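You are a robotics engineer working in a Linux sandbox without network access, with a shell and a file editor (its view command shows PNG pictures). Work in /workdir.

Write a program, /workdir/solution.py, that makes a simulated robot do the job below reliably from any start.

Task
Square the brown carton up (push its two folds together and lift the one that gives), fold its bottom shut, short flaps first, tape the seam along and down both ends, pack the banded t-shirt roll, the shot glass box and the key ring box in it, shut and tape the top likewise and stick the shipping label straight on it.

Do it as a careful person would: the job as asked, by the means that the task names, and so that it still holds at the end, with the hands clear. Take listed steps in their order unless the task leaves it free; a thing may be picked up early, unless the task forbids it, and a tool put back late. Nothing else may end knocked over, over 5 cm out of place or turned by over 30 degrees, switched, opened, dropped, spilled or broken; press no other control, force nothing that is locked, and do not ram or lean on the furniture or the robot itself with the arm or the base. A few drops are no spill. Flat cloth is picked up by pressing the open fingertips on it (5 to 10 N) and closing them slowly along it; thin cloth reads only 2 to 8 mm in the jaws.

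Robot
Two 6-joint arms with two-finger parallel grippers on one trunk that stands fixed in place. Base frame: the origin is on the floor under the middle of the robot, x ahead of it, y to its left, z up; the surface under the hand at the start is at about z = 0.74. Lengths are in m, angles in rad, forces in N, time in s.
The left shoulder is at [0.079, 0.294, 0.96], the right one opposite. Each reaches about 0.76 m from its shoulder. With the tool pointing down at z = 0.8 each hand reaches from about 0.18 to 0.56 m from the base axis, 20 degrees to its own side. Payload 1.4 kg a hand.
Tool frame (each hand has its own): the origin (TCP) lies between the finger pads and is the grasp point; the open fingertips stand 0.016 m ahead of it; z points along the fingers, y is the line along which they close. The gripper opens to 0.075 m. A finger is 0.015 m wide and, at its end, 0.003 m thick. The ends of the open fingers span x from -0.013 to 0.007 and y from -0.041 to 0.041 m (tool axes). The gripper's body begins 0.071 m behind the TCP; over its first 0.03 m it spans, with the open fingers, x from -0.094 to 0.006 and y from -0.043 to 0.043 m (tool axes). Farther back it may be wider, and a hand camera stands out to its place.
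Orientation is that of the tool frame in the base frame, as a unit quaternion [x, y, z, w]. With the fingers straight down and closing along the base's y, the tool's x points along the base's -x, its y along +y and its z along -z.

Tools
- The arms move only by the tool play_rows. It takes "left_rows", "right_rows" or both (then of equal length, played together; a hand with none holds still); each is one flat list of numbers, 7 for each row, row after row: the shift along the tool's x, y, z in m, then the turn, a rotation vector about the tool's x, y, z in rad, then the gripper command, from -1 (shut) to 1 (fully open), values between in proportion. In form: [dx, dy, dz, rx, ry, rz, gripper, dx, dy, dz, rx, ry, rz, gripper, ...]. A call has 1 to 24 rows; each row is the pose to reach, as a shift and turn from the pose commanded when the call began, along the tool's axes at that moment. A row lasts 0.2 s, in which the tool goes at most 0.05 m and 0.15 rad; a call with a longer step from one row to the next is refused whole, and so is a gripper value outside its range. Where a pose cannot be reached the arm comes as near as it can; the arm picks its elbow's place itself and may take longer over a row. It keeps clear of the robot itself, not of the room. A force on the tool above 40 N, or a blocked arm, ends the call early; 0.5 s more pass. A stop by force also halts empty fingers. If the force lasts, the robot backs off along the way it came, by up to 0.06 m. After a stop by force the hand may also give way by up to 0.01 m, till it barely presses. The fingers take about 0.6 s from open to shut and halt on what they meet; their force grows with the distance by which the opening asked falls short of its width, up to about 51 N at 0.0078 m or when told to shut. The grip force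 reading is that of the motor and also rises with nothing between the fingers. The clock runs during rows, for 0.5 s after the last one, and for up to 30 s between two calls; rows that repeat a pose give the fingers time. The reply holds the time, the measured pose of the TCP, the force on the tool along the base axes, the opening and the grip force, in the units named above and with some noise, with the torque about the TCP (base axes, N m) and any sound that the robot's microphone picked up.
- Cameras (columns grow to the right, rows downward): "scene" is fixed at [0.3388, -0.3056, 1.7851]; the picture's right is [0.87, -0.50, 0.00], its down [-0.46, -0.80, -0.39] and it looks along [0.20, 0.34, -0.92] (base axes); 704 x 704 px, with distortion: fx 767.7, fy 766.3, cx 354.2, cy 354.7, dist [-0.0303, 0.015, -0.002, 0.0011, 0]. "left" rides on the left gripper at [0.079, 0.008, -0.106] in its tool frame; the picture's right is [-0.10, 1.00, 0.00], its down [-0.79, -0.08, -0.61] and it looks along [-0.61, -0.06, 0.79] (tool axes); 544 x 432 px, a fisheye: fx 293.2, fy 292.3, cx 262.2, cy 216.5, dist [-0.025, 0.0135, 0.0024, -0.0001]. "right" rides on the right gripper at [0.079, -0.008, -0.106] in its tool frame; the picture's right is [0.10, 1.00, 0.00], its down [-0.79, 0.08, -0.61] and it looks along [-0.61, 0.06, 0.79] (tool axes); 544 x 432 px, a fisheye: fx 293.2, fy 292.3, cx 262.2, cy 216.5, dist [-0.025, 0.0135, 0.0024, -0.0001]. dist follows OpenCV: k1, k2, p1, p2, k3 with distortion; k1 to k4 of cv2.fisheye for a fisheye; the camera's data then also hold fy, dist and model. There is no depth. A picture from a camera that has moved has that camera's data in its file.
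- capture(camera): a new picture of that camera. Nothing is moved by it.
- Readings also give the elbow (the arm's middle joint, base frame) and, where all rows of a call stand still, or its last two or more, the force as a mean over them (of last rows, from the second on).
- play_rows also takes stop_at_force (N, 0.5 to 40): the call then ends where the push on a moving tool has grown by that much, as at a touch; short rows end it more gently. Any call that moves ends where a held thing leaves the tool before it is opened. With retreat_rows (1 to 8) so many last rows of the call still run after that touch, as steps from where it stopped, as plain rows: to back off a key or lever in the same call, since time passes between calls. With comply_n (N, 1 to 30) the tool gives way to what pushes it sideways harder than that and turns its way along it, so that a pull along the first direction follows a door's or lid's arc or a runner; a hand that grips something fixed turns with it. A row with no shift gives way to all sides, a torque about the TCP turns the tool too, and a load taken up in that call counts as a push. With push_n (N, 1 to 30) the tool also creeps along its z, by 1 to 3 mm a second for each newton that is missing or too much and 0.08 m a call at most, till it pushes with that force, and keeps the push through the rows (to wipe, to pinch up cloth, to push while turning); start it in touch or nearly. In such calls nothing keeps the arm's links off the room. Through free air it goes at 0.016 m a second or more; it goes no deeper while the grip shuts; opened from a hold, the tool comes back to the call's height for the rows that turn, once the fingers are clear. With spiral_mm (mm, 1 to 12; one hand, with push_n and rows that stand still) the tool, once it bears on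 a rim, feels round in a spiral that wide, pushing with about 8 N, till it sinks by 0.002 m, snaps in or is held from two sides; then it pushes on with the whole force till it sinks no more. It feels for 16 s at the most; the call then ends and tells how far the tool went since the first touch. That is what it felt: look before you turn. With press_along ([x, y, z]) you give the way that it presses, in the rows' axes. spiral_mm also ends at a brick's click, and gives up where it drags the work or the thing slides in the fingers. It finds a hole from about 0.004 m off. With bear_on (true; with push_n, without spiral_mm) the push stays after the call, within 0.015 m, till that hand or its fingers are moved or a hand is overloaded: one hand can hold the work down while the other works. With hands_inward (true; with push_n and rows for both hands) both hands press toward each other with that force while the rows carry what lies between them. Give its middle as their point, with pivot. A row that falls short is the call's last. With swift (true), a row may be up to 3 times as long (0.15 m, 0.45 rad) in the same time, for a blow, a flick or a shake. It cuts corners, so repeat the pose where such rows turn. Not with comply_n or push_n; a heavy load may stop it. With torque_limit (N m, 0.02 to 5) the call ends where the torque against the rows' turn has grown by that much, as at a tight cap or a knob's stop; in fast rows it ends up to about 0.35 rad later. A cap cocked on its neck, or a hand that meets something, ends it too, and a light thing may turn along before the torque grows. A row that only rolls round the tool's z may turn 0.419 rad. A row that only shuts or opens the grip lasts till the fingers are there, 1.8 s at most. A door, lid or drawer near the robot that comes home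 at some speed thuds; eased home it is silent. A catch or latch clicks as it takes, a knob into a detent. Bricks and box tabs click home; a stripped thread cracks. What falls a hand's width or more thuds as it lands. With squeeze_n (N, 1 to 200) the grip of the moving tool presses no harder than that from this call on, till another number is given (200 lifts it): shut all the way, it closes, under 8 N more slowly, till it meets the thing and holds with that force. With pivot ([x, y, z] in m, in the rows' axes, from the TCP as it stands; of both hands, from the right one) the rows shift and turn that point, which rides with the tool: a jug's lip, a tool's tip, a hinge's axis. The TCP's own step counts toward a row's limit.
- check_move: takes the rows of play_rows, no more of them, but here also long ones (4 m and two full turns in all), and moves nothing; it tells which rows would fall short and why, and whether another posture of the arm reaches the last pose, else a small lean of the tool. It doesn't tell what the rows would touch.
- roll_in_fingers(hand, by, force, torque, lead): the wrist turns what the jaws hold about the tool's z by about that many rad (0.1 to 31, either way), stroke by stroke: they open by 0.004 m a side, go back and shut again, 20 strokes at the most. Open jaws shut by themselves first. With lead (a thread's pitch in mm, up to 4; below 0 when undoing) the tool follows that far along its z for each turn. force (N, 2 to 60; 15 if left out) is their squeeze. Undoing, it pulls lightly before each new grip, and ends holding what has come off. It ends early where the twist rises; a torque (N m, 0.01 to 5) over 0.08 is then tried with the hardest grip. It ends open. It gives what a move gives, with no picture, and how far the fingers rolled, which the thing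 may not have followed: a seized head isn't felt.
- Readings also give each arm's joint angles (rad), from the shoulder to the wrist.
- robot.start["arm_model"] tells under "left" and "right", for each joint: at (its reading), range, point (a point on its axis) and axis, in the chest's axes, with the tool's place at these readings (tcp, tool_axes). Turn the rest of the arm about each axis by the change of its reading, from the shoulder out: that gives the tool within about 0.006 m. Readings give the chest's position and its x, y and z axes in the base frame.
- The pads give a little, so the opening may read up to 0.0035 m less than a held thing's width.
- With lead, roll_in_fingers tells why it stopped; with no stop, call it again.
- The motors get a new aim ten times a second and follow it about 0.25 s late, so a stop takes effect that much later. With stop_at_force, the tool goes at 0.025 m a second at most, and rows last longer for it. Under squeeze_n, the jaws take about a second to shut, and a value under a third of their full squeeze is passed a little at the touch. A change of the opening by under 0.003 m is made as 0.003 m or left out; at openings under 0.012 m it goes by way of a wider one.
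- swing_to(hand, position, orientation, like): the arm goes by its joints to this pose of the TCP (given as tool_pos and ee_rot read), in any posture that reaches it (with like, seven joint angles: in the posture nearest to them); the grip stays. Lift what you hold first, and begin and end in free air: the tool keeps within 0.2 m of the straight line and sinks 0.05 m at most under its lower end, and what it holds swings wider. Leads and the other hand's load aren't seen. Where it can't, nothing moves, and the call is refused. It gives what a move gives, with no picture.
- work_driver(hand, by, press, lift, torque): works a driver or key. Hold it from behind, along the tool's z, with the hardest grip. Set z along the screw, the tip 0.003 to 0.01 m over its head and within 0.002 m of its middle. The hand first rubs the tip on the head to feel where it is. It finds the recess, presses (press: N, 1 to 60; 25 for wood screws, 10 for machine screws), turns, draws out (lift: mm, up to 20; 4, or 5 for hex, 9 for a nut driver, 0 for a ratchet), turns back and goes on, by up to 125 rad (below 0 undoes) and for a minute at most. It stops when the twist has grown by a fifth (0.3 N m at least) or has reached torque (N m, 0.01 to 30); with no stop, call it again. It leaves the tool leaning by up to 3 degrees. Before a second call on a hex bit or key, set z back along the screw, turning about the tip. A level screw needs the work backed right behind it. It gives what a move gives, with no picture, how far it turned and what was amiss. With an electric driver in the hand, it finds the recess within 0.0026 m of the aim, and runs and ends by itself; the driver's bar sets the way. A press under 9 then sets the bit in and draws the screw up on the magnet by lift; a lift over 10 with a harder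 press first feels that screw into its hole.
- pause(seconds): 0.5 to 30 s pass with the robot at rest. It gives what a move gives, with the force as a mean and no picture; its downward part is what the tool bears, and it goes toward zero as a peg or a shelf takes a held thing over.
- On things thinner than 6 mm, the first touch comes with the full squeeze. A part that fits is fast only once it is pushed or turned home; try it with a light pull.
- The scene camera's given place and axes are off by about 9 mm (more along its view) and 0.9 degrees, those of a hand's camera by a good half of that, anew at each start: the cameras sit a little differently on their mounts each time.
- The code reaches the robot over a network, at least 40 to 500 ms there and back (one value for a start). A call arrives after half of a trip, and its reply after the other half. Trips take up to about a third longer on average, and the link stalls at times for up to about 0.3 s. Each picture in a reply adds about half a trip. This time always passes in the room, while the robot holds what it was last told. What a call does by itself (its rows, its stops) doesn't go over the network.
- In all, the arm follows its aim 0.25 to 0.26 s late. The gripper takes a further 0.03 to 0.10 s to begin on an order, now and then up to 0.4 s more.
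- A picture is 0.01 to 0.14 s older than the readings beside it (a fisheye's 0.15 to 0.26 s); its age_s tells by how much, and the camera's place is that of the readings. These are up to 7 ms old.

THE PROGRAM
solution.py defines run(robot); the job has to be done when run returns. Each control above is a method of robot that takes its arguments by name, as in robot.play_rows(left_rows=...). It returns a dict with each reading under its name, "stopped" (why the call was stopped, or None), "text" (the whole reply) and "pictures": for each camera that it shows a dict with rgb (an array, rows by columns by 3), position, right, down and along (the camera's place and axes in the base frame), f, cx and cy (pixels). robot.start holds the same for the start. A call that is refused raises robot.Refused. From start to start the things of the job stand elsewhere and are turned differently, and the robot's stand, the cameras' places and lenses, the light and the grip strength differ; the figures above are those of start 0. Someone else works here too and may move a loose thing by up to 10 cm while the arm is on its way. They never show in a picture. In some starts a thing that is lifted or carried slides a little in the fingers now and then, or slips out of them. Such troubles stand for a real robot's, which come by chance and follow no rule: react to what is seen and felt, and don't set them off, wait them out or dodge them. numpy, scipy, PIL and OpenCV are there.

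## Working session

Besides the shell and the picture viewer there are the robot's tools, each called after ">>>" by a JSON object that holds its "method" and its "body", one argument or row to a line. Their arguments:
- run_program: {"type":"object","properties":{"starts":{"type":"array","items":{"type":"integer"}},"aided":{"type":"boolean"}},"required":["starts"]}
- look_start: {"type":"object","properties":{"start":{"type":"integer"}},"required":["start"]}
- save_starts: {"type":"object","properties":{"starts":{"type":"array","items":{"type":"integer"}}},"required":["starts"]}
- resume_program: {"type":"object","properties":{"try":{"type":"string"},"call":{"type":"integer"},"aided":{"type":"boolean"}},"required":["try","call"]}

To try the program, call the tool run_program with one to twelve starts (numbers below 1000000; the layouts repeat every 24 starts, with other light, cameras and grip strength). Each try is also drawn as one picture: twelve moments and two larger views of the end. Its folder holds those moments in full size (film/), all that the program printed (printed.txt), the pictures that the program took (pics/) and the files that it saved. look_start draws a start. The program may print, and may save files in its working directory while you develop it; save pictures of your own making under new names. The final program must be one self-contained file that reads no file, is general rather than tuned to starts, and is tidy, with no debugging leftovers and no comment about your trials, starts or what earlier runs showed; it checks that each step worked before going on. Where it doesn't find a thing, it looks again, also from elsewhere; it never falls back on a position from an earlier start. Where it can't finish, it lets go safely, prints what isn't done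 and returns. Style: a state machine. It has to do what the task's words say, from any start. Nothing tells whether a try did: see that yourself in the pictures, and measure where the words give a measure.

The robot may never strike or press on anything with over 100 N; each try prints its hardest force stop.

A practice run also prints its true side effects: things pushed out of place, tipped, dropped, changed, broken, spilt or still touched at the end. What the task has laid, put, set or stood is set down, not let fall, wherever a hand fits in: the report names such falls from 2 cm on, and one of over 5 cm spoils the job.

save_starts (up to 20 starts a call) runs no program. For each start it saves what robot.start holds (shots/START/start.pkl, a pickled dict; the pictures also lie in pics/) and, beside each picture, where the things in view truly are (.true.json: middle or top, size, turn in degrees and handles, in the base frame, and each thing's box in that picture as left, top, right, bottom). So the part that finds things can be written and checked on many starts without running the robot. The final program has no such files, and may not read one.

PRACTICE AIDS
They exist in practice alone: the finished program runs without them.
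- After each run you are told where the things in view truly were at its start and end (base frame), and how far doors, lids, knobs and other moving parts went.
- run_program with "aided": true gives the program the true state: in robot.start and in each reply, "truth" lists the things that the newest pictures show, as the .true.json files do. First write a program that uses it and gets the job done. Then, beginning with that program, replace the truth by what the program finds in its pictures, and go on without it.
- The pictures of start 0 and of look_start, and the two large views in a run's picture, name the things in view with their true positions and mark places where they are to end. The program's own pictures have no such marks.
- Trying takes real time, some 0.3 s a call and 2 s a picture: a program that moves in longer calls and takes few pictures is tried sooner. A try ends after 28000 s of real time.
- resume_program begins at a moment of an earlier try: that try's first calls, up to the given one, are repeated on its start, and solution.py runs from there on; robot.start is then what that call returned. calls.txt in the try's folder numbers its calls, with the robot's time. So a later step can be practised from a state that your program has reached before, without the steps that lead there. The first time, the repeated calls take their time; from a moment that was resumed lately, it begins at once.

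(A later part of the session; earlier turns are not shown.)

```bash
cd /workdir; cat src/8_job.py | sed -n 520,760p
```

```text
        check("shut")
        self.rig.go({}, push={left: ORIGIN, right: -14 * UP})
        left.move(raised(finger(85), 0.05))
        self.carton = replace(carton, flaps=(90.0,) * 4)
        if min(self.find_carton([left]).flaps[k] for k in LONG_FLAPS) < 75:
            raise Trouble("a long flap is not down")
        return "tape"

    def tape(self):
        """Lays one strip up the near end, along the seam and down the far end. The roller finds the walls and edges by feel."""
        left, right, S = self.left, self.right, raised(self.carton.frame, HALF_HIGH)
        grip, along = raised(self.pick_up(GUN, left, lambda place: TAPE_GRIP, [left]), 0.004), S[:3, 0]

        def check_grip():
            nonlocal grip
            seen = gun_grip(self.eyes.hand(left), left.at)
            if np.linalg.norm(apply(grip @ inv(seen), ROLLER) - ROLLER) > 0.006:
                grip = seen

        def gun(*place, **leaning):
            return gun_pose(S, *place, **leaning) @ grip

        def roller():
            return apply(inv(S) @ left.at @ inv(grip), ROLLER)[::2]

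        def expect(rips, height=None):
            note("roller", 1000 * roller(), self.rig.sounds.count("rip"))
            if height is not None and abs(roller()[1] - height) > 0.008:
                raise Trouble("the roller does not run on the carton")
            if "snap" in self.rig.sounds or self.rig.sounds.count("rip") < rips:
                raise Trouble("the tape does not take hold")

        self.travel(left, gun(-0.03, 0.045, 85, 0.11))
        check_grip()
        left.move(gun(-0.075, 0.035, 94, 0.052), step=0.02)
        left.move(gun(-0.075, 0.006, 94, 0.052), -4 * UP, step=0.006, hold=2)
        top = roller()[1] - ROLLER_RADIUS
        note("top", top)
        way = ((-0.08, 0.032, 0.05), (-0.125, 0.027, 0.025), (-0.141, 0, 0.012), (-0.141, -0.04, 0))
        left.move([gun(s, top + z, 94, y, lean=5) for s, z, y in way], ORIGIN, step=0.02)
        check_grip()
        self.rig.sounds.clear()
        left.move(gun(-0.11, top - 0.04, 94, lean=5), 4 * along, step=0.006, hold=2)
        check("wall", S)
        expect(0)
        left.move(gun(roller()[0], top - 0.007, 94, lean=5), 4.2 * along + 0.5 * UP, step=0.006)
        wall = roller()[0]
        for s, z in ((0, -0.002), (0, 0.001), (0, 0.004), (0, 0.007), (0.002, 0.01), (0.006, 0.013), (0.012, 0.015), (0.02, 0.016)):
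            note("  edge", 1000 * (roller() - [wall, top]))
            if roller()[0] > wall + ROLLER_RADIUS:
                break
            left.move(gun(wall + s, top + z, 94, lean=5), 2.5 * along)
        if roller()[0] < wall + ROLLER_RADIUS or roller()[1] < top + 0.005:
            raise Trouble("the roller does not get over the edge")
        z = top + ROLLER_RADIUS
        left.move([gun(wall + 0.021, z, 95, lean=4), gun(wall + 0.055, z, 98)], -5.5 * UP, step=0.008)
        check("top", S)
        expect(3, z)
        right.move([right.goal, raised(right.goal, 0.03)], ORIGIN, step=0.02)
        self.travel(right, hold_pose(S, [-0.07, -0.10, 0.03], 55, 45), margin=0.012)
        check_grip()
        left.move([gun(0.0, z, 90), gun(0.06, z + 0.005, 50)], step=0.01, turn=3.5)
        check("mid", S)
        expect(6, z)
        hold = hold_pose(S, [-0.055, -0.005, 0], 45, 55)
        self.travel(right, raised(hold, 0.025), margin=0.012)
        right.move([hold, hold], [ORIGIN, -14 * UP], step=0.008)
        check_grip()
        left.move(gun(wall + 0.195, z + 0.007, 42), step=0.01, turn=3.5)
        z = roller()[1]
        for s in wall + np.arange(0.2, 0.28, 0.005):
            left.move(gun(s, z, 42))
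            if roller()[1] < z - 0.005:
                break
        note("far edge", s - wall)
        left.move(gun(roller()[0], z - 0.025, 42), -5 * along, step=0.005)
        wall, laid = roller()[0], self.rig.sounds.count("rip")
        left.move(gun(wall, z - 0.012, 42), step=0.005)
        left.move([gun(wall, z - 0.03, 42), gun(wall, z - 0.054, 42)], -5 * along - 1.5 * UP, step=0.006)
        check("down", S)
        expect(laid + 1)
        z = roller()[1]
        left.move([gun(wall + 0.01, z, 45), gun(wall + 0.045, z + 0.01, 55), gun(wall + 0.035, 0.05, 60)], ORIGIN, step=0.012)
        note("sounds", Counter(self.rig.sounds))
        right.move([right.goal, raised(right.goal, 0.04)], ORIGIN, step=0.02)
        self.set_down(left, self.gun_stand)
        carton = self.find_carton()
        note("taped", seam_taped(self.view, carton))
        if min(carton.flaps) < 80 or seam_taped(self.view, carton) < 0.85:
            raise Trouble("the tape does not cover the seam")
        self.steps_done += 1
        return "turn_over" if self.to_pack else "return_gun"

    def turn_over(self):
        """Clamps the carton between both hands above its middle and rolls it over onto its taped bottom."""
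        if min(self.find_carton().flaps) < 75:
            return "pack"
        F = self.carton.frame

        def fingers(arm, stop, out=0.0):
            x, y, z, yaw, turn, slope = stop
            axes = rot(Y, turn - 7) @ axes_zy([0, -cos(slope), -sin(slope)], X) if arm is self.left else axes_zx([0.23, 0.82, -0.52], -X)
            return level(x, y, z, yaw) @ tip([0, arm.side * (HALF_WIDE + BOARD / 2 + out), 0], axes, FINGERTIP - 0.003 * X)

        def press(arm, stop):
            return -12 * arm.side * heading(stop[3] + 90) + 0.6 * UP

        first = np.array([*F[:2, 3], F[2, 3] - 0.042, yaw_of(F), 0, 30])
        stops = np.vstack([first, ROLL_WAY])
        stops = [a + t * (b - a) for a, b in zip(stops, stops[1:]) for t in (0.25, 0.5, 0.75, 1)]
        for arm, jaws in zip(self.arms, (0.06, 0.0)):
            self.travel(arm, fingers(arm, first, 0.03), jaws)
        self.rig.go({arm: fingers(arm, first) for arm in self.arms}, step=0.01)
        self.rig.go({}, hold=2, push={arm: press(arm, first) for arm in self.arms})
        self.rig.go({arm: [fingers(arm, stop) for stop in stops] for arm in self.arms}, step=0.015, turn=5.7,
                    push={arm: [press(arm, stop) for stop in stops] for arm in self.arms})
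        check("rolled")
        self.rig.go({}, push=dict.fromkeys(self.arms, ORIGIN))
        self.rig.go({arm: fingers(arm, stops[-1], 0.03) for arm in self.arms}, step=0.015)
        self.carton = self.carton.reversed().at(level(0.355, 0.04, TABLE + HALF_HIGH, 5))
        if min(self.find_carton().under) < 75:
            raise Trouble("the carton has not come over")
        return "pack"

    def pack(self):
        """Lays the roll along the right wall and stacks the two boxes along the left one."""
        if not self.to_pack:
            self.steps_done = 3
            return "close"
        name = self.to_pack[0]
        good = GOODS[name]
        arm = getattr(self, good.hand)
        self.find(name)
        inside = level(*self.find_carton().frame[:2, 3], TABLE + 2 * BOARD, yaw_of(self.carton.frame))

        def grip_for(place):
            return max((packing_grip(good, flip) for flip in (0, 180)), key=lambda grip: arm.reach([place @ grip, raised(place @ grip, 0.07)]).min())

        self.rest(arm.other)
        self.pick_up(name, arm, grip_for)
        low = sum(other.size[2] for n, other in GOODS.items() if n not in self.to_pack and other.hand == good.hand) + good.grip_height + 0.003
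        stops = ((0, 0, 0.225, -10, 15), (-0.02, 0.5, 0.13, 5, good.lean), (-0.02, 0.7, 0.09, 9, good.lean),
                 (-0.007, 0.85, 0.06, 8, good.lean), (-0.01, 1, 0, 7, good.lean))

        def way_in(steeper):
            return [inside @ pose([x, -arm.side * share * good.side, max(z, low)], rot(X, -arm.side * lean) @ rot(Y, pitch - steeper * (z > 0)) @ DOWN)
                    for x, share, z, pitch, lean in stops]

        way = way_in(*choose(arm, way_in, grid((0, 4, 8)), self.room(CARTON), hand_balls(0), lambda steeper: 0.02 * steeper))
        self.travel(arm, way[0], margin=0.015)
        arm.move(way[1:4], step=0.015)
        arm.move(way[4], step=0.01, hold=1)
        note("low", arm.at[:3, 3] - way[4][:3, 3])
        arm.load = Load()
        arm.grip(arm.opening + 0.012)
        arm.held = None
        self.to_pack.pop(0)
        arm.move(way[3::-1], step=0.02)
        return "pack"

    def return_gun(self):
        self.move_gun(self.gun_home)
        self.steps_done = 5
        return "label"

    def label(self):
        """Peels the label off by its free end, lays it on the carton far end first, and holds it while the fingers slide out."""
        left, right, S = self.left, self.right, label_spot(self.find_carton())
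        if label_error(self.view, S) is not None:
            return "wipe"
        L, goal = self.find(LABEL), S @ pose(-0.002 * X)
        end, free = np.array([-LABEL_LENGTH / 2 + 0.017, 0, 0]), LABEL_LENGTH - 0.017

        def nip_place(slope):
            chord = free - 0.002 * slope / 40
            return np.array([LABEL_LENGTH / 2 - chord * cos(slope), 0, chord * sin(slope)])

        def lay(slope, askew, flip, jaws=0.0):
            return nip_pose(goal, nip_place(slope), 24, askew, flip, jaws)

        def way_in(*option):
            return [backed(nip_pose(L, end, *option), back) for back in (0.04, 0)]

        holds = [hold for hold in itertools.product(range(-30, 41, 10), (1, -1))
                 if right.reach([lay(40, *hold), moved(lay(4, *hold), -0.04 * goal[:3, 0])]).min() > 0.12]
        pitch, *hold = choose(right, way_in, [(pitch, *hold) for pitch in range(20, 56, 5) for hold in holds], self.room(LABEL), hand_balls(0.04),
                              lambda pitch, askew, _: 0.006 * abs(pitch - 25) + 0.004 * abs(askew))
        note("label", pitch, hold)
        (before, nip), flip = way_in(pitch, *hold), hold[1]
        self.rest(left, 20)
        self.travel(right, before, 0.04, 0.015)
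        right.move(nip, step=0.01, hold=1)
        right.settle(nip)
        right.grip(0)
        right.move([moved(nip, L[:3, :3] @ shift) for shift in ([-0.003, 0, 0.025], [-0.01, 0, 0.06], [-0.03, 0, 0.12])], step=0.012)
        right.load = Load(np.array([[0, -flip * 0.005, 0.05, 0.035], [0, -flip * 0.02, 0.09, 0.035]]))
        self.travel(right, raised(lay(40, *hold), 0.025), margin=0.015)
        right.load, view = Load(), self.eyes.scene()
        error = label_error(view, goal @ pose(nip_place(40) + 0.025 * UP, rot(Y, 28)) @ pose(-end))
        if error is not None:
            goal = goal @ inv(level(0, error[1, 3], 0, yaw_of(error)))
        elif find_thing(view, LABEL, L) is not None:
            raise Trouble("the label has stayed on its feeder")
        right.move(raised(lay(40, *hold), 0.015), step=0.015)
        right.move([raised(lay(40, *hold), -0.003)] + [lay(slope, *hold) for slope in (30, 20, 12, 4)], step=0.007)
        self.travel(left, wiper_pose(S, 0.015, 0, 0.03), 0.04, 0.015)
        left.move(wiper_pose(S, 0.015, 0), -6 * UP, step=0.01, hold=2)
        right.jaws = 0.012
        right.move(lay(4, *hold, 0.012), hold=3)
        out = moved(lay(4, *hold, 0.012), -0.04 * goal[:3, 0])
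        right.move([out, raised(out, 0.03)], step=0.008)
        self.rest(right, 20)
        left.move(raised(left.goal, 0.012), ORIGIN, step=0.02)
        return "wipe"

    def wipe(self):
        """Wipes the label down from its middle outward."""
        left, S = self.left, label_spot(self.carton)
        self.rest(self.right, 20)
        self.travel(left, wiper_pose(S, 0, 0, 0.012), 0.04, 0.015)
        for y in (0, -0.024, 0.024):
            left.move(wiper_pose(S, 0, y, 0.012), step=0.02)
            left.move([wiper_pose(S, s, y) for s in (0, 0.032, -0.032)], -6 * UP, step=0.01)
            left.move(raised(left.goal, 0.012), ORIGIN, step=0.02)
        self.rest(left, 20)
        return "inspect"

    def inspect(self):
        """Looks whether the label lies straight on the shut carton, with both hands clear."""
        S = label_spot(self.find_carton())
        error = self.search(LABEL, lambda view: label_error(view, S), apply(S, PRINT_LOOK.points[::50] * [1, 1, 0]))
        if abs(yaw_of(error)) > 5:
            print(f"The label is {abs(yaw_of(error)):.0f} degrees askew.")
        for arm in self.arms:
            self.rest(arm, 20)
        self.steps_done = 6
        return None


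def run(robot):
    Job(robot).run()
```

```bash
cd /workdir; cat src/2_arms.py
```

```text
# -------------------------------------------------------------------------------------------------------------- arms

UPPER_ARM, FOREARM, FOREARM_BEND, WRIST = 0.264, np.hypot(0.245, 0.06), np.arctan2(0.06, 0.245), 0.074
WRIST_IN_TOOL = np.array([-0.044, 0.0, -0.1663])
FINGERTIP, CAMERA_IN_TOOL = np.array([0.0, 0.0, 0.016]), np.array([0.079, 0.0, -0.106])
DOWN = axes_zx(-UP, -X)
WIDE_OPEN = 0.075
JOINT_LOW = np.array([-2.583, -1.536, 0.035, -1.536, 0.035, -2.059])
JOINT_HIGH = np.array([3.019, 2.059, 3.054, 1.536, 3.107, 2.059])
JOINT_STIFFNESS = np.array([80.0, 80.0, 80.0, 10.0, 10.0, 10.0])
GUARDED_BALLS = np.array([[-0.044, 0, -0.125, 0.071], [-0.044, 0, -0.085, 0.042], [0.085, 0, -0.11, 0.032], [0, 0, 0, 0.035]])
GUARDED_ELBOW = 0.035
STAND = [box(pose(), [-0.3, -0.8, 0.5], [0.16, 0.8, 0.84]), box(pose(), [-0.3, -0.2, 0.5], [0.06, 0.2, 1.5]),
         box(pose(), [0, 0.24, 0.8], [0.098, 0.36, 1.0]), box(pose(), [0, -0.36, 0.8], [0.098, -0.24, 1.0])]
CLUTTER_TOP, TABLE_EDGE = TABLE + 0.075, 0.2
MAP_CORNER, MAP_CELL, MAP_SHAPE = np.array([0.1, -0.75]), 0.005, (160, 300)
NO_BALLS = np.zeros((0, 4))


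def tip(place, axes, point=FINGERTIP):
    """The tool pose that has the given axes and puts a point of the tool, by default the shut fingertips, at a place."""
    return pose(np.asarray(place, float) - axes @ point, axes)


def hand_balls(opening):
    """The gripper as balls (x, y, z, radius) in the tool's frame."""
    w = opening / 2
    finger = np.array([[-0.003, w + 0.002, 0.006, 0.010], [-0.008, w + 0.004, -0.015, 0.014], [-0.028, w + 0.004, -0.018, 0.012],
                       [-0.012, w + 0.007, -0.045, 0.018], [-0.047, w + 0.007, -0.047, 0.018],
                       [-0.018, w + 0.007, -0.078, 0.024], [-0.070, w + 0.007, -0.078, 0.024]])
    body = [[-0.044, 0, -0.088, 0.042], [-0.044, 0, -0.125, 0.055], [0.035, 0, -0.118, 0.018], [0.085, 0, -0.11, 0.03]]
    return np.vstack([finger, finger * [1, -1, 1, 1], body])


class Links:
    """An arm's geometry. The offsets are what its joints truly stand beyond their readings; the shift moves its base."""

    def __init__(self, side, offsets=np.zeros(6), shift=ORIGIN):
        self.side, self.offsets, self.base = side, offsets, np.array([0.06, 0.3 * side, 0.96]) + shift

    def forward(self, q):
        """The tool's poses and the places of shoulder, elbow, knuckle and wrist, for rows of joint readings."""
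        s, q = self.side, q + self.offsets
        azimuth, pitch = -s * q[..., 0:1], q[..., 1:4].sum(-1, keepdims=True) - np.pi / 2
        yaw, roll = s * (q[..., 4:5] - np.pi / 2), -s * q[..., 5:6]
        out = np.concatenate([np.cos(azimuth), np.sin(azimuth), 0 * azimuth], -1)

        def leaning(angle):
            return np.sin(angle) * out + np.cos(angle) * UP

        shoulder = self.base + 0.02 * out
        elbow = shoulder + UPPER_ARM * leaning(q[..., 1:2])
        knuckle = elbow + FOREARM * leaning(q[..., 1:2] + q[..., 2:3] - FOREARM_BEND)
        wrist = knuckle + WRIST * leaning(pitch + np.pi / 2)
        z = np.cos(yaw) * leaning(pitch + np.pi / 2) + np.sin(yaw) * np.cross(UP, out)
        x = -np.cos(roll) * leaning(pitch) - np.sin(roll) * np.cross(z, leaning(pitch))
        T = np.zeros(q.shape[:-1] + (4, 4))
        T[..., :3, :3] = np.stack([x, np.cross(z, x), z], -1)
        T[..., :3, 3] = wrist - T[..., :3, :3] @ WRIST_IN_TOOL
        T[..., 3, 3] = 1
        return T, (shoulder, elbow, knuckle, wrist)

    def solve(self, T):
        """The joint readings for tool poses, and the room left to the nearest limit (rad; below 0 when out of reach)."""
        s, T = self.side, np.asarray(T)
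        x, z = T[..., :3, 0], T[..., :3, 2]
        wrist = T[..., :3, 3] + T[..., :3, :3] @ WRIST_IN_TOOL - self.base
        azimuth = np.arctan2(wrist[..., 1], wrist[..., 0])
        out = np.stack([np.cos(azimuth), np.sin(azimuth), 0 * azimuth], -1)
        yaw = np.arcsin(np.clip((z * np.cross(UP, out)).sum(-1), -1, 1))
        pitch = (np.arctan2(-z[..., 2], (z * out).sum(-1)) + 1.6) % (2 * np.pi) - 1.6
        under = -np.sin(pitch)[..., None] * out - np.cos(pitch)[..., None] * UP
        r, h = (wrist * out).sum(-1) - 0.02 - WRIST * np.cos(pitch), wrist[..., 2] + WRIST * np.sin(pitch)
        far = np.hypot(r, h)
        bend = np.arccos(np.clip((far ** 2 - UPPER_ARM ** 2 - FOREARM ** 2) / (2 * UPPER_ARM * FOREARM), -1, 1))
        lift = np.arctan2(r, h) - np.arctan2(FOREARM * np.sin(bend), UPPER_ARM + FOREARM * np.cos(bend))
        elbow = bend + FOREARM_BEND
        roll = np.arctan2((np.cross(under, x) * z).sum(-1), (under * x).sum(-1))
        q = np.stack([-s * azimuth, lift, elbow, pitch - lift - elbow + np.pi / 2, np.pi / 2 + s * yaw, -s * roll], -1) - self.offsets
        return q, np.minimum(np.minimum(q - JOINT_LOW, JOINT_HIGH - q).min(-1), 12 * (UPPER_ARM + FOREARM - far))

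    def true_pose(self, read):
        """Where the tool is when the robot reads it at a pose."""
        return self.forward(Links(self.side).solve(read)[0])[0]

    def balls(self, q, tool):
        """The centres and radii of the balls that stand for the arm: six up to the knuckle, knuckle, wrist, then the tool's."""
        T, (shoulder, elbow, knuckle, wrist) = self.forward(q)
        links = [(shoulder + elbow) / 2] + [elbow + t * (knuckle - elbow) for t in (0, 0.2, 0.4, 0.6, 0.8, 1)] + [wrist]
        held = tool[:, :3] @ np.swapaxes(T[..., :3, :3], -1, -2) + T[..., None, :3, 3]
        return np.concatenate([np.stack(links, -2), held], -2), np.array([0.05, 0.05, 0.04, 0.04, 0.04, 0.04, 0.06, 0.06, *tool[:, 3]])

    def reach(self, T):
        """The least room to the joints' limits (rad), to the robot's stand and from the camera to the table (0.1 for each cm)."""
        q, room = self.solve(T)
        centres = Links(self.side).balls(q, GUARDED_BALLS)[0][..., 6:, :]
        radii = np.array([0.04, 0.04, *GUARDED_BALLS[:, 3]])
        clear = [(box_distance(centres, b) - radii).min(-1) for b in STAND] + [centres[..., 4, 2] - radii[4] - TABLE]
        return np.minimum(room, 10 * np.min(clear, axis=0))

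    def bearing(self, place):
        return float(np.degrees(np.arctan2(place[1] - self.base[1], place[0] - self.base[0])))


@dataclass
class Room:
    """What an arm has to keep clear of: boxes, a map of the distances to the clutter on the table, and the other arm."""
    boxes: list
    clutter: np.ndarray
    other_arm: tuple = None

    def distances(self, points):
        """The distances of points from the clutter and from each box."""
        cell = np.clip(np.round((points[..., :2] - MAP_CORNER) / MAP_CELL).astype(int), 0, np.array(MAP_SHAPE) - 1)
        clutter = np.hypot(self.clutter[cell[..., 0], cell[..., 1]], np.maximum(points[..., 2] - CLUTTER_TOP, 0))
        return np.stack([clutter] + [box_distance(points, b) for b in self.boxes], -1)

    def clearances(self, arm, q, tool):
        """The least distances of an arm from the table (first), the stand, the things and the other arm."""
        centres, radii = arm.balls(q, tool)
        lower, sizes = centres[..., 4:, :], radii[4:]
        least = [(lower[..., 2] - sizes).min(-1) - TABLE] + [(box_distance(lower[..., 2:, :], b) - sizes[2:]).min(-1) for b in STAND]
        least += list(np.moveaxis((self.distances(lower) - sizes[:, None]).min(-2), -1, 0))
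        if self.other_arm is not None:
            others, other_radii = self.other_arm
            square = (centres ** 2).sum(-1)[..., None] + (others ** 2).sum(-1) - 2 * centres @ others.T
            least.append((np.sqrt(np.maximum(square, 0)) - radii[:, None] - other_radii).min((-1, -2)))
        return np.stack(least, -1)


def ease(arm, poses, room, tool):
    """The room that an arm has at the worst of its poses: to its limits (rad), or to the things (0.1 at a touch, 0.15 for each cm)."""
    clear = room.clearances(arm, arm.solve(poses)[0], tool)[..., 1 + len(STAND):].min((-1, -2))
    return np.minimum(arm.reach(poses).min(-1), 0.1 + 15 * clear)


def choose(arm, poses_for, options, room, tool, cost=lambda *option: 0.0):
    """The option whose poses are easiest, less its cost."""
    options = list(options)
    poses = np.array([poses_for(*option) for option in options])
    in_reach = arm.reach(poses).min(-1)
    score = np.minimum(ease(arm, poses, room, tool), 0.35) + 5 * np.minimum(in_reach - 0.05, 0)
    best = int(np.argmax(score - [cost(*option) for option in options]))
    if in_reach[best] < 0:
        raise Trouble(f"the {arm.name} hand cannot reach")
    return options[best]


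def find_way(arm, start, goal, tool, room, margin):
    """Rows of joint angles that lead from start to goal round the obstacles, and how far they cut into the margin."""
    ends = arm.solve([start, goal])[0]
    tight = np.minimum(room.clearances(arm, ends, tool), margin)
    end_balls = arm.balls(ends, tool)[0]
    t = np.linspace(0, 1, 12, endpoint=False)[:, None]

    def lay(vias):
        knots = [np.broadcast_to(ends[0], vias[:, 0].shape), *np.swapaxes(vias, 0, 1), np.broadcast_to(ends[1], vias[:, 0].shape)]
        return np.concatenate([a[:, None] + t * (b - a)[:, None] for a, b in zip(knots, knots[1:])] + [knots[-1][:, None]], 1)

    def judge(vias):
        q = lay(vias)
        centres = arm.balls(q, tool)[0]
        away = [np.linalg.norm(centres - balls, axis=-1).max(-1)[..., None] for balls in end_balls]
        wanted = np.minimum(margin, np.minimum(*[clear + 0.12 * d for clear, d in zip(tight, away)]))
        cut = np.maximum(wanted - room.clearances(arm, q, tool), 0).max(-1)
        outward = np.stack([np.cos(q[..., 0]), -arm.side * np.sin(q[..., 0])], -1)
        cut = np.maximum(cut, 0.07 - ((centres[..., 7, :2] - arm.base[:2]) * outward).sum(-1))
        steps = np.linalg.norm(np.diff(centres, axis=1), axis=-1).max(-1)
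        carried_high = 3 * (arm.load.weight > 0) * centres[..., -1, 2].max(1)
        return steps.sum(1) + 2 * (steps ** 2).sum(1) + carried_high + 60 * cut.max(1) + 10 * cut.sum(1), cut.max(1)

    def limited(vias):
        return np.clip(vias, np.maximum(JOINT_LOW + 0.06, [-9, -9, 0.55, -9, -9, -9]), JOINT_HIGH - 0.06)

    seeds = [[ends[0] + k / 4 * (ends[1] - ends[0]) for k in (1, 2, 3)]]
    for back, height in ((0.0, 0.05), (0.0, 0.12), (0.05, 0.03), (0.06, 0.1)):
        first, last = arm.solve([raised(backed(T, back), height) for T in (start, goal)])[0]
        seeds += [limited(np.array([first, (first + last) / 2 - [0, lift, 0, -lift, 0, 0], last])) for lift in (0, 0.3)]
    seeds, dice, found = np.array(seeds), np.random.default_rng(0), []
    costs, cuts = judge(seeds)
    for i in np.argsort(costs)[:3]:
        best, cost, cut = seeds[i], costs[i], cuts[i]
        for rounds in range(35):
            if cut < 0.002 and (i == 0 or rounds > 10):
                break
            noise = dice.choice([0.03, 0.08, 0.2, 0.5], (32, 1, 1)) * (dice.normal(size=(32, 1, 6)) + dice.normal(size=(32, 3, 6)))
            tries = limited(best + noise * (dice.random((32, 3, 1)) < 0.6))
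            new_costs, new_cuts = judge(tries)
            k = int(np.argmin(new_costs))
            if new_costs[k] < cost:
                best, cost, cut = tries[k], new_costs[k], new_cuts[k]
        found.append((cut, best))
        if cut < 0.3 * margin:
            break
    cut, best = min(found, key=lambda way: way[0])
    return lay(best[None])[0], cut


def thinned(poses, step=0.04, turn=7.5):
    """The same way in as few rows as the limits of a row allow."""
    fine = [poses[0]]
    for A, B in zip(poses, poses[1:]):
        d, a = apart(A, B)
        n = int(5 * max(d / step, a / turn)) + 1
        fine += [blend(A, B, (i + 1) / n) for i in range(n)]
    rows = [fine[0]]
    for T, following in zip(fine[1:], fine[2:]):
        if not near(rows[-1], following, step, turn):
            rows.append(T)
    return rows[1:] + [fine[-1]]


Load = namedtuple("Load", "balls weight middle point", defaults=(NO_BALLS, 0.0, FINGERTIP, FINGERTIP))
Load.__doc__ = "What a hand holds, in the tool's frame: its shape, weight, centre of mass and the point that does the pushing."


class Arm(Links):
    """An arm that is moved by true tool poses in the base frame, with its give under loads and pushes allowed for."""

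    def __init__(self, rig, name, side):
        super().__init__(side)
        self.rig, self.name, self.other, self.load, self.held = rig, name, None, Load(), None
        self.jaws, self.sent, self.goal, self.push = self.opening, self.read, self.at, ORIGIN

    def take_aim(self):
        """Gives the arm its aim as a pose rather than a step, since a stopped call leaves it unknown."""
        try:
            self.rig.last = self.rig.robot.swing_to(hand=self.name, position=self.sent[:3, 3].tolist(), like=list(self.rig.last[self.name + "_joint angles"]),
                                                    orientation=Rotation.from_matrix(self.sent[:3, :3]).as_quat().tolist())
        except self.rig.robot.Refused:
            self.sent, self.goal, self.push = self.read, self.at, ORIGIN

    def adopt(self, links):
        self.offsets, self.base = links.offsets, links.base
        self.goal = self.true_pose(self.sent)

    @property
    def read(self):
        last = self.rig.last
        return pose(last[self.name + "_tool_pos"], Rotation.from_quat(last[self.name + "_ee_rot"]).as_matrix())

    @property
    def at(self):
        return self.true_pose(self.read)

    @property
    def opening(self):
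        return self.rig.last[self.name + "_finger_gap"]

    @property
    def tool(self):
        return np.vstack([hand_balls(max(self.opening, self.jaws)), self.load.balls])

    def shape(self, T=None):
        return self.balls(self.solve(self.at if T is None else T)[0], self.tool)

    def aim(self, T, push):
        """The pose to ask for so that the tool is at T while it bears its load and exerts the push."""
        q, load = self.solve(T)[0], self.load
        nearby = self.forward(q + np.vstack([np.zeros(6), 1e-5 * np.eye(6)]))[0]
        work = (nearby @ [*load.middle, 1])[:, 2] * load.weight + (nearby @ [*load.point, 1])[:, :3] @ push
        return Links(self.side).forward(q + (work[1:] - work[0]) / 1e-5 / JOINT_STIFFNESS)[0]

    def move(self, way, push=None, **options):
        self.rig.go({self: way}, push=None if push is None else {self: push}, **options)

    def grip(self, width, squeeze=200):
        """Sets the jaws and returns the opening that they come to. A springy thing may halt the call; it is then repeated."""
        goal, self.jaws = self.goal, width
        try:
            self.move(goal, hold=4, squeeze_n=squeeze)
        except Trouble:
            self.move(goal, hold=3, squeeze_n=squeeze)
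        return self.opening

    def settle(self, goal, rounds=1):
        """Takes out what friction and load have left between the tool and a place."""
        for _ in range(rounds):
            miss = goal[:3, 3] - self.at[:3, 3]
            if np.linalg.norm(miss) > 0.0015:
                self.move(moved(self.goal, np.clip(miss, -0.015, 0.015)), step=0.006)

    def travel(self, goal, room, width=None, margin=0.02):
        """Goes to a pose through free air and sets the jaws on the way."""
        if self.reach(goal) < -0.02:
            raise Trouble(f"the {self.name} hand cannot reach")
        if width is not None:
            self.jaws = width
        centres, radii = self.other.shape()
        radii[1:4] += GUARDED_ELBOW
        q, cut = find_way(self, self.goal, goal, self.tool, replace(room, other_arm=(centres, radii)), margin)
        if cut > 0.8 * margin:
            raise Trouble(f"the {self.name} arm finds no free way")
        self.push = ORIGIN
        self.rig.play({self: thinned([self.goal, *self.forward(q[1:-1])[0], goal]) + [goal]})


class Rig:
    """The link to the robot, which plays the moves of one arm or of both."""

    def __init__(self, robot):
        self.robot, self.last, self.sounds = robot, robot.start, []
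        self.arms = left, right = Arm(self, "left", 1.0), Arm(self, "right", -1.0)
        left.other, right.other = right, left

    def play(self, paths, pushes=None, **options):
        """Plays equally long lists of poses, one for each arm that moves."""
        count = len(next(iter(paths.values())))
        pushes = pushes or {arm: [arm.push] * count for arm in paths}
        table, before = [], {arm: arm.sent for arm in paths}
        for k in range(count):
            aims = {arm: arm.aim(paths[arm][k], pushes[arm][k]) for arm in paths}
            n = int(max(max(d / 0.049, a / 8.45) for d, a in (apart(before[arm], aims[arm]) for arm in paths))) + 1
            table += [{arm: blend(before[arm], aims[arm], (i + 1) / n) for arm in paths} for i in range(n)]
            before = aims
        for part in np.array_split(np.arange(len(table)), -(-len(table) // 24)):
            rows = {}
            for arm in paths:
                grip = np.clip(2 * arm.jaws / WIDE_OPEN - 1, -1, 1)
                steps = [inv(arm.sent) @ table[k][arm] for k in part]
                rows[arm.name + "_rows"] = [round(float(v), 6) for D in steps
                                            for v in (*D[:3, 3], *Rotation.from_matrix(D[:3, :3]).as_rotvec(), grip)]
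            try:
                self.last = self.robot.play_rows(**rows, **options)
            except self.robot.Refused as refusal:
                raise Trouble(f"a move was refused: {refusal}") from None
            self.sounds += re.findall(r"\w+", " ".join(re.findall(r"heard: (.*)", self.last["text"])))
            for arm in paths:
                arm.sent, arm.goal, arm.push = table[part[-1]][arm], paths[arm][-1], pushes[arm][-1]
            if trouble := self.last["stopped"] or ("out of reach" in self.last["text"] and "a pose was out of reach"):
                for arm in paths:
                    arm.sent, arm.goal, arm.push = arm.aim(arm.at, ORIGIN), arm.at, ORIGIN
                for arm in self.arms:
                    arm.take_aim()
                raise Trouble(trouble)

    def go(self, ways, step=0.04, turn=8.0, hold=0, push=None, **options):
        """Moves arms together through their poses, by at most `step` and `turn` a row, and adds `hold` rows at rest.

        `push` gives for an arm the force to exert at each of its poses, or one force for all; it stays until changed."""
        push = push or {}
        ways = {arm: np.reshape(ways.get(arm, arm.goal), (-1, 4, 4)) for arm in self.arms if arm in ways or arm in push}
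        legs = max(len(way) for way in ways.values())
        ways = {arm: [arm.goal, *way, *[way[-1]] * (legs - len(way))] for arm, way in ways.items()}
        forces = {arm: [arm.push, *np.broadcast_to(push.get(arm, arm.push), (legs, 3))] for arm in ways}
        paths, pushes = {arm: [] for arm in ways}, {arm: [] for arm in ways}
        for k in range(legs):
            gaps = [apart(way[k], way[k + 1]) for way in ways.values()]
            change = max(np.linalg.norm(f[k + 1] - f[k]) for f in forces.values())
            n = max(1, int(np.ceil(max(change / 3, *(max(d / step, a / turn) for d, a in gaps)) - 1e-6)))
            shares = [(i + 1) / n for i in range(n)] + [1.0] * (hold if k == legs - 1 else 0)
            for arm, way in ways.items():
                paths[arm] += [blend(way[k], way[k + 1], t) for t in shares]
                pushes[arm] += [forces[arm][k] + t * (forces[arm][k + 1] - forces[arm][k]) for t in shares]
        self.play(paths, pushes, **options)

    def picture(self, camera):
        return self.robot.capture(camera=camera)["pictures"][camera]
```

```bash
cd /workdir; cat src/7_bench.py src/3_things.py
```

```text
# ------------------------------------------------------------------------------------------------ looking and handling

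Held = namedtuple("Held", "name grip home")


def aside_pose(arm, azimuth):
    """A hand drawn in near its shoulder, swung outward by the azimuth."""
    axes = rot(UP, arm.side * azimuth)
    return pose(arm.base + axes @ [0.24, 0, 0.04], axes @ axes_zx([0.3, 0, -1], -X))


def carried(name, grip):
    """The load of a thing that is held by the given grip."""
    back = inv(grip)
    if name == GUN:
        balls = np.column_stack([apply(back, GUN_BALLS[:, :3]), GUN_BALLS[:, 3]])
        return Load(balls, GUN_WEIGHT, apply(back, GUN_MIDDLE), apply(back, ROLLER))
    length, width, height = GOODS[name].size
    centres = apply(back, grid([(width - length) / 2, 0, (length - width) / 2], [0], [height / 2]))
    return Load(np.column_stack([centres, [0.03] * 3]), 1.0, centres[1])


def jaws_for(name):
    return 0.06 if name == GUN else GOODS[name].size[1] + 0.02


class Bench:
    """What is known of the things on the table, and the ways to find them, take them and put them down."""

    def __init__(self, robot):
        self.rig = Rig(robot)
        self.eyes = Eyes(self.rig)
        self.arms = self.left, self.right = self.rig.arms
        self.carton, self.places, self.clutter, self.view = None, {}, np.zeros(MAP_SHAPE), None

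    def room(self, *skip):
        skip += tuple(arm.held.name for arm in self.arms if arm.held)
        boxes = [b for name, T in self.places.items() if name not in skip for b in thing_boxes(name, T)]
        return Room(boxes + (self.carton.boxes() if self.carton and CARTON not in skip else []), self.clutter)

    def travel(self, arm, goal, width=None, margin=0.02):
        arm.travel(goal, self.room(), width, margin)

    def rest(self, arm, azimuth=0):
        if not near(arm.goal, aside_pose(arm, azimuth), 0.02, 8):
            self.travel(arm, aside_pose(arm, azimuth), margin=0.015)

    def clear_view(self, points, arms, allowed=0.03):
        """Swings those of the arms aside that hide the points from the scene camera."""
        for arm in arms:
            if self.eyes.hidden(points, arm) > allowed:
                self.rest(arm, min((0, 20, 40, 60, -15), key=lambda azimuth: 0.0002 * abs(azimuth)
                                   + max(self.eyes.hidden(points, arm, aside_pose(arm, azimuth)), allowed)))

    def peer(self, arm, target):
        """A picture of a place from a hand's camera."""
        def eye(turn, pitch, distance):
            way = heading(arm.bearing(target) + turn)
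            along = way * cos(pitch) - UP * sin(pitch)
            return [tip(target - distance * along, axes_zx(along, -way - UP) @ rot(Y, 18), CAMERA_IN_TOOL)]

        options = itertools.product((0, -25, 25), (40, 55, 70, 85, 100), (0.25, 0.3, 0.35))
        best = choose(arm, eye, options, replace(self.room(), other_arm=arm.other.shape()), hand_balls(WIDE_OPEN),
                      lambda turn, pitch, distance: 0.002 * (abs(turn) + abs(pitch - 80)))
        self.travel(arm, eye(*best)[0], WIDE_OPEN)
        return self.eyes.hand(arm)

    def views(self, points, arms):
        """Views of some points: from above, then with the arms swung right out, then from the hands' cameras."""
        if self.eyes.last.outside(points).mean() < 0.5:
            self.clear_view(points, arms)
            yield self.eyes.scene()
            for arm in arms:
                self.rest(arm, 60)
            yield self.eyes.scene()
        middle = points.mean(0)
        for arm in sorted(arms, key=lambda arm: -arm.side * middle[1]):
            for shift in ((0, 0), (0.12, 0), (-0.08, 0), (0, 0.13), (0, -0.13)):
                with suppress(Trouble):
                    yield self.peer(arm, middle + [*shift, 0])
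            self.rest(arm, 20)

    def search(self, what, finder, points, arms=None):
        for view in self.views(points, self.arms if arms is None else arms):
            found = finder(view)
            if found is not None:
                self.view = view
                return found
        raise Trouble(f"the {what} is not to be seen")

    def find(self, name, arms=None):
        """Finds a loose thing afresh, near where it was last seen."""
        was = self.places[name]
        points = np.vstack([box_points(b, 3) for b in thing_boxes(name, was)])
        self.places[name] = self.search(name, lambda view: find_thing(view, name, was), points, arms)
        return self.places[name]

    def find_carton(self, arms=None):
        guess = self.carton
        points = np.vstack([box_points(b, 3) for b in guess.boxes()])
        self.carton = self.search(CARTON, lambda view: find_carton(view, guess), points, arms)
        return self.carton

    def approach(self, name, arm, pose_for, width, arms=None):
        """Brings a hand to the pose that `pose_for` gives for a thing's place, and makes sure that the thing is still there."""
        for _ in range(3):
            place = self.places[name]
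            self.travel(arm, pose_for(place), width, 0.015)
            if still_there(self.eyes.hand(arm), name, place) or still_there(self.eyes.scene(), name, place):
                return place
            if near(self.find(name, arms), place, 0.005, 4):
                self.travel(arm, pose_for(place), width, 0.015)
                return place
        raise Trouble(f"the {name} does not stay in its place")

    def pick_up(self, name, arm, grip_for, arms=None):
        """Takes a thing from the table by the grip that `grip_for` gives for its place, and returns that grip."""
        width, squeeze = (HANDLE_WIDTH, 200) if name == GUN else (GOODS[name].size[1], GOODS[name].squeeze)
        place = self.approach(name, arm, lambda T: backed(T @ grip_for(T), 0.065), jaws_for(name), arms)
        grip = grip_for(place)
        arm.move(place @ grip, step=0.02)
        if arm.at[2, 3] - arm.goal[2, 3] > 0.012 or abs(arm.grip(0, squeeze) - width) > 0.006:
            raise Trouble(f"the {name} is not in the jaws")
        arm.held, arm.load = Held(name, grip, place), carried(name, grip)
        arm.move(raised(place @ grip, 0.06), step=0.02)
        if arm.opening < width - 0.008:
            raise Trouble(f"the {name} has slipped out")
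        return grip

    def set_down(self, arm, place):
        name, T = arm.held.name, place @ arm.held.grip
        self.travel(arm, raised(T, 0.05))
        arm.move(raised(T, 0.003), step=0.015)
        arm.load = Load()
        arm.move(raised(T, -0.002), hold=1)
        arm.grip(jaws_for(name))
        arm.held, self.places[name] = None, place
        arm.move(backed(T, 0.065))

    def draw_clear(self, arm):
        """After a setback: lets go of a flap, and draws the hand off whatever it touches."""
        if arm.held and arm.opening < 0.01:
            name, grip, home = arm.held
            self.places[name], arm.held = level(*(arm.at @ inv(grip))[:2, 3], home[2, 3], yaw_of(home)), None
        arm.move(arm.at, ORIGIN)
        if arm.held:
            ways = [moved(arm.at, [0, arm.side * aside, 0.03]) for aside in (0.02, 0)]
        else:
            arm.load = Load()
            arm.grip(max(arm.opening, 0.02))
            ways = [raised(backed(arm.at, back), up) for back, up in ((0.045, 0.015), (0.02, 0.035), (0, 0.04), (0.04, 0))]
        ways = [T for T in ways if arm.reach(T) > 0.03]
        if ways:
            arm.move(ways[0], step=0.015)

    def let_go(self):
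        """Draws both hands clear and sets down what they hold."""
        for arm in self.arms:
            with suppress(Trouble):
                self.draw_clear(arm)
        for arm in self.arms:
            if arm.held:
                with suppress(Trouble):
                    self.rest(arm.other)
                with suppress(Trouble):
                    self.set_down(arm, arm.held.home)

    def free_spot(self, name, spots, liked, arm, grips, room):
        """The place for a thing, of the spots (x, y, yaw), that is clear and near the liked one, and where the hand can
        take it by each kind of grip; `grips` lists for each kind the grips that would do."""
        outline = np.vstack([box_points(b, 4) for b in thing_boxes(name, pose())])
        places = np.array([level(x, y, liked[2, 3], yaw) for x, y, yaw in spots])
        points = outline @ np.swapaxes(places[:, :3, :3], 1, 2) + places[:, None, :3, 3]
        clear = np.minimum(room.distances(points).min((1, 2)), points[..., 0].min(1) - TABLE_EDGE + 0.015)
        cost = 12 * np.maximum(0.025 - clear, 0) + 0.06 * self.eyes.last.outside(points).any(1)
        cost += np.linalg.norm(spots[:, :2] - liked[:2, 3], axis=1) + 0.0005 * np.abs(wrapped(spots[:, 2] - yaw_of(liked)))
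        best = np.argsort(cost)[:1500]
        best = best[clear[best] > 0.003]
        if not len(best):
            raise Trouble(f"there is no room for the {name}")
        tool = hand_balls(jaws_for(name))
        eases = np.min([np.max([ease(arm, places[best, None] @ [grip, raised(grip, 0.06), backed(grip, 0.065)], room, tool)
                                for grip in kind], 0) for kind in grips], 0)
        k = np.argmin(cost[best] + 3 * np.maximum(0.2 - eases, 0))
        note("spot", name, spots[best[k]], round(clear[best[k]], 3), round(eases[k], 2))
        return places[best[k]]


# ------------------------------------------------------------------------------------------------------------ things

HALF_LONG, HALF_WIDE, HALF_HIGH, FLAP, BOARD = 0.1067, 0.0767, 0.053, 0.074, 0.0035
SHORT_FLAPS, LONG_FLAPS = (0, 2), (1, 3)
FLAT_SHEAR = 88.0


@dataclass(frozen=True)
class Carton:
    """The carton. Its frame has x along the seam and z out of the end that is being worked on.

    The sides are numbered from +x round by +y. `flaps` and `under` tell how far the flaps at this end and at the other
    are folded in; `shear` is how far the walls are from square."""
    frame: np.ndarray
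    shear: float = 0.0
    flaps: tuple = (0.0, 0.0, 0.0, 0.0)
    under: tuple = (0.0, 0.0, 0.0, 0.0)

    @property
    def standing(self):
        return self.frame[2, 2] > 0.7

    def hinge(self, k):
        """The frame of a flap's crease: x along it, y inward, z up the wall."""
        across = np.array([sin(self.shear), cos(self.shear), 0.0])
        sign = 1 if k < 2 else -1
        if k in LONG_FLAPS:
            inside, axes = sign * (HALF_WIDE - BOARD / 2) * across + 0.051 * UP, axes_zy(UP, -sign * Y)
        else:
            inside, axes = sign * (HALF_LONG - BOARD / 2) * X + 0.047 * UP, axes_zx(UP, sign * across)
        return self.frame @ pose(inside - BOARD / 2 * axes[:, 1], axes)

    def flap(self, k, angle=None):
        return self.hinge(k) @ pose(axes=rot(X, -(self.flaps[k] if angle is None else angle)))

    def folded(self, k, angle):
        return replace(self, flaps=tuple(float(angle) if i == k else a for i, a in enumerate(self.flaps)))

    def at(self, frame):
        return replace(self, frame=frame)

    def reversed(self):
        """The same carton, with the other end as the one that is being worked on."""
        order = (0, 3, 2, 1)
        return Carton(self.frame @ pose(axes=rot(X, 180)), -self.shear, tuple(self.under[k] for k in order),
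                      tuple(self.flaps[k] for k in order))

    def boxes(self, skip=None):
        """Its shape as obstacles, which may leave one flap out."""
        half = np.array([HALF_LONG + HALF_WIDE * abs(sin(self.shear)), HALF_WIDE * cos(self.shear)]) + 0.003
        shapes = [box(self.frame, [*-half, -HALF_HIGH - FLAP * cos(min(self.under))], [*half, HALF_HIGH])]
        for k in range(4):
            n = 0.105 if k in LONG_FLAPS else 0.074
            if k != skip:
                shapes.append(box(self.flap(k), [-n, -0.002, 0], [n, 0.002, FLAP]))
        return shapes


def lying(x, y, yaw, shear):
    """The carton on a long wall, with the end that is being worked on to the left of the seam's direction."""
    axes = rot(UP, yaw) @ np.column_stack([X, -UP, Y])
    return Carton(pose([x, y, TABLE + BOARD + (HALF_WIDE - BOARD / 2) * cos(shear)], axes), shear)


Good = namedtuple("Good", "size hand grip_height squeeze side lean")
GOODS = {"t-shirt roll": Good((0.15, 0.054, 0.04), "left", 0.026, 15, 0.036, 20),
         "shot glass box": Good((0.088, 0.045, 0.045), "right", 0.032, 15, 0.028, 10),
         "key ring box": Good((0.09, 0.05, 0.026), "right", 0.024, 15, 0.028, 6)}
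CARTON, GUN, LABEL = "carton", "tape gun", "label"

# The gun's frame is in the middle of its handle, with x toward the head and z up while it lies on its side.
GUN_HEIGHT, GUN_WEIGHT, HANDLE_WIDTH, ROLLER_RADIUS = TABLE + 0.029, 3.8, 0.022, 0.0125
ROLLER, ROLL_TOP, GUN_MIDDLE = np.array([[0.234, -0.033, 0.0], [0.127, 0.027, 0.024], [0.115, 0.01, 0.0]])
TAPE_GRIP = pose([0.045, 0, -0.004], axes_zx(-UP, X))
GUN_BALLS = np.array([[-0.045, 0, 0, 0.02], [-0.015, 0, 0, 0.02], [0.015, 0, 0, 0.02], [0.05, 0, 0, 0.02], [0.127, 0.027, 0, 0.058],
                      [0.1, -0.01, -0.018, 0.014], [0.19, -0.015, 0, 0.026], [0.234, -0.033, 0.014, 0.0135],
                      [0.234, -0.033, -0.014, 0.0135]])

# The label's frame is in its middle, with x away from the end that overhangs the feeder.
LABEL_HEIGHT, LABEL_LENGTH, LABEL_WIDTH = TABLE + 0.075, 0.114, 0.076
HEIGHTS = {GUN: GUN_HEIGHT, LABEL: LABEL_HEIGHT}


def thing_boxes(name, T):
    """The shape of a loose thing, or of the label with its feeder, at a pose."""
    if name == GUN:
        return [box(T, [-0.06, -0.012, -0.029], [0.06, 0.012, 0.016]), box(T, [0.06, -0.03, -0.029], [0.185, 0.082, 0.029]),
                box(T, [0.18, -0.047, -0.029], [0.248, 0.02, 0.029])]
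    if name == LABEL:
        return [box(T, [-0.033, -0.06, -0.075], [0.085, 0.06, 0]), box(T, [-0.057, -0.038, -0.002], [0, 0.038, 0])]
    length, width, height = GOODS[name].size
    return [box(T, [-length / 2, -width / 2, 0], [length / 2, width / 2, height])]
```

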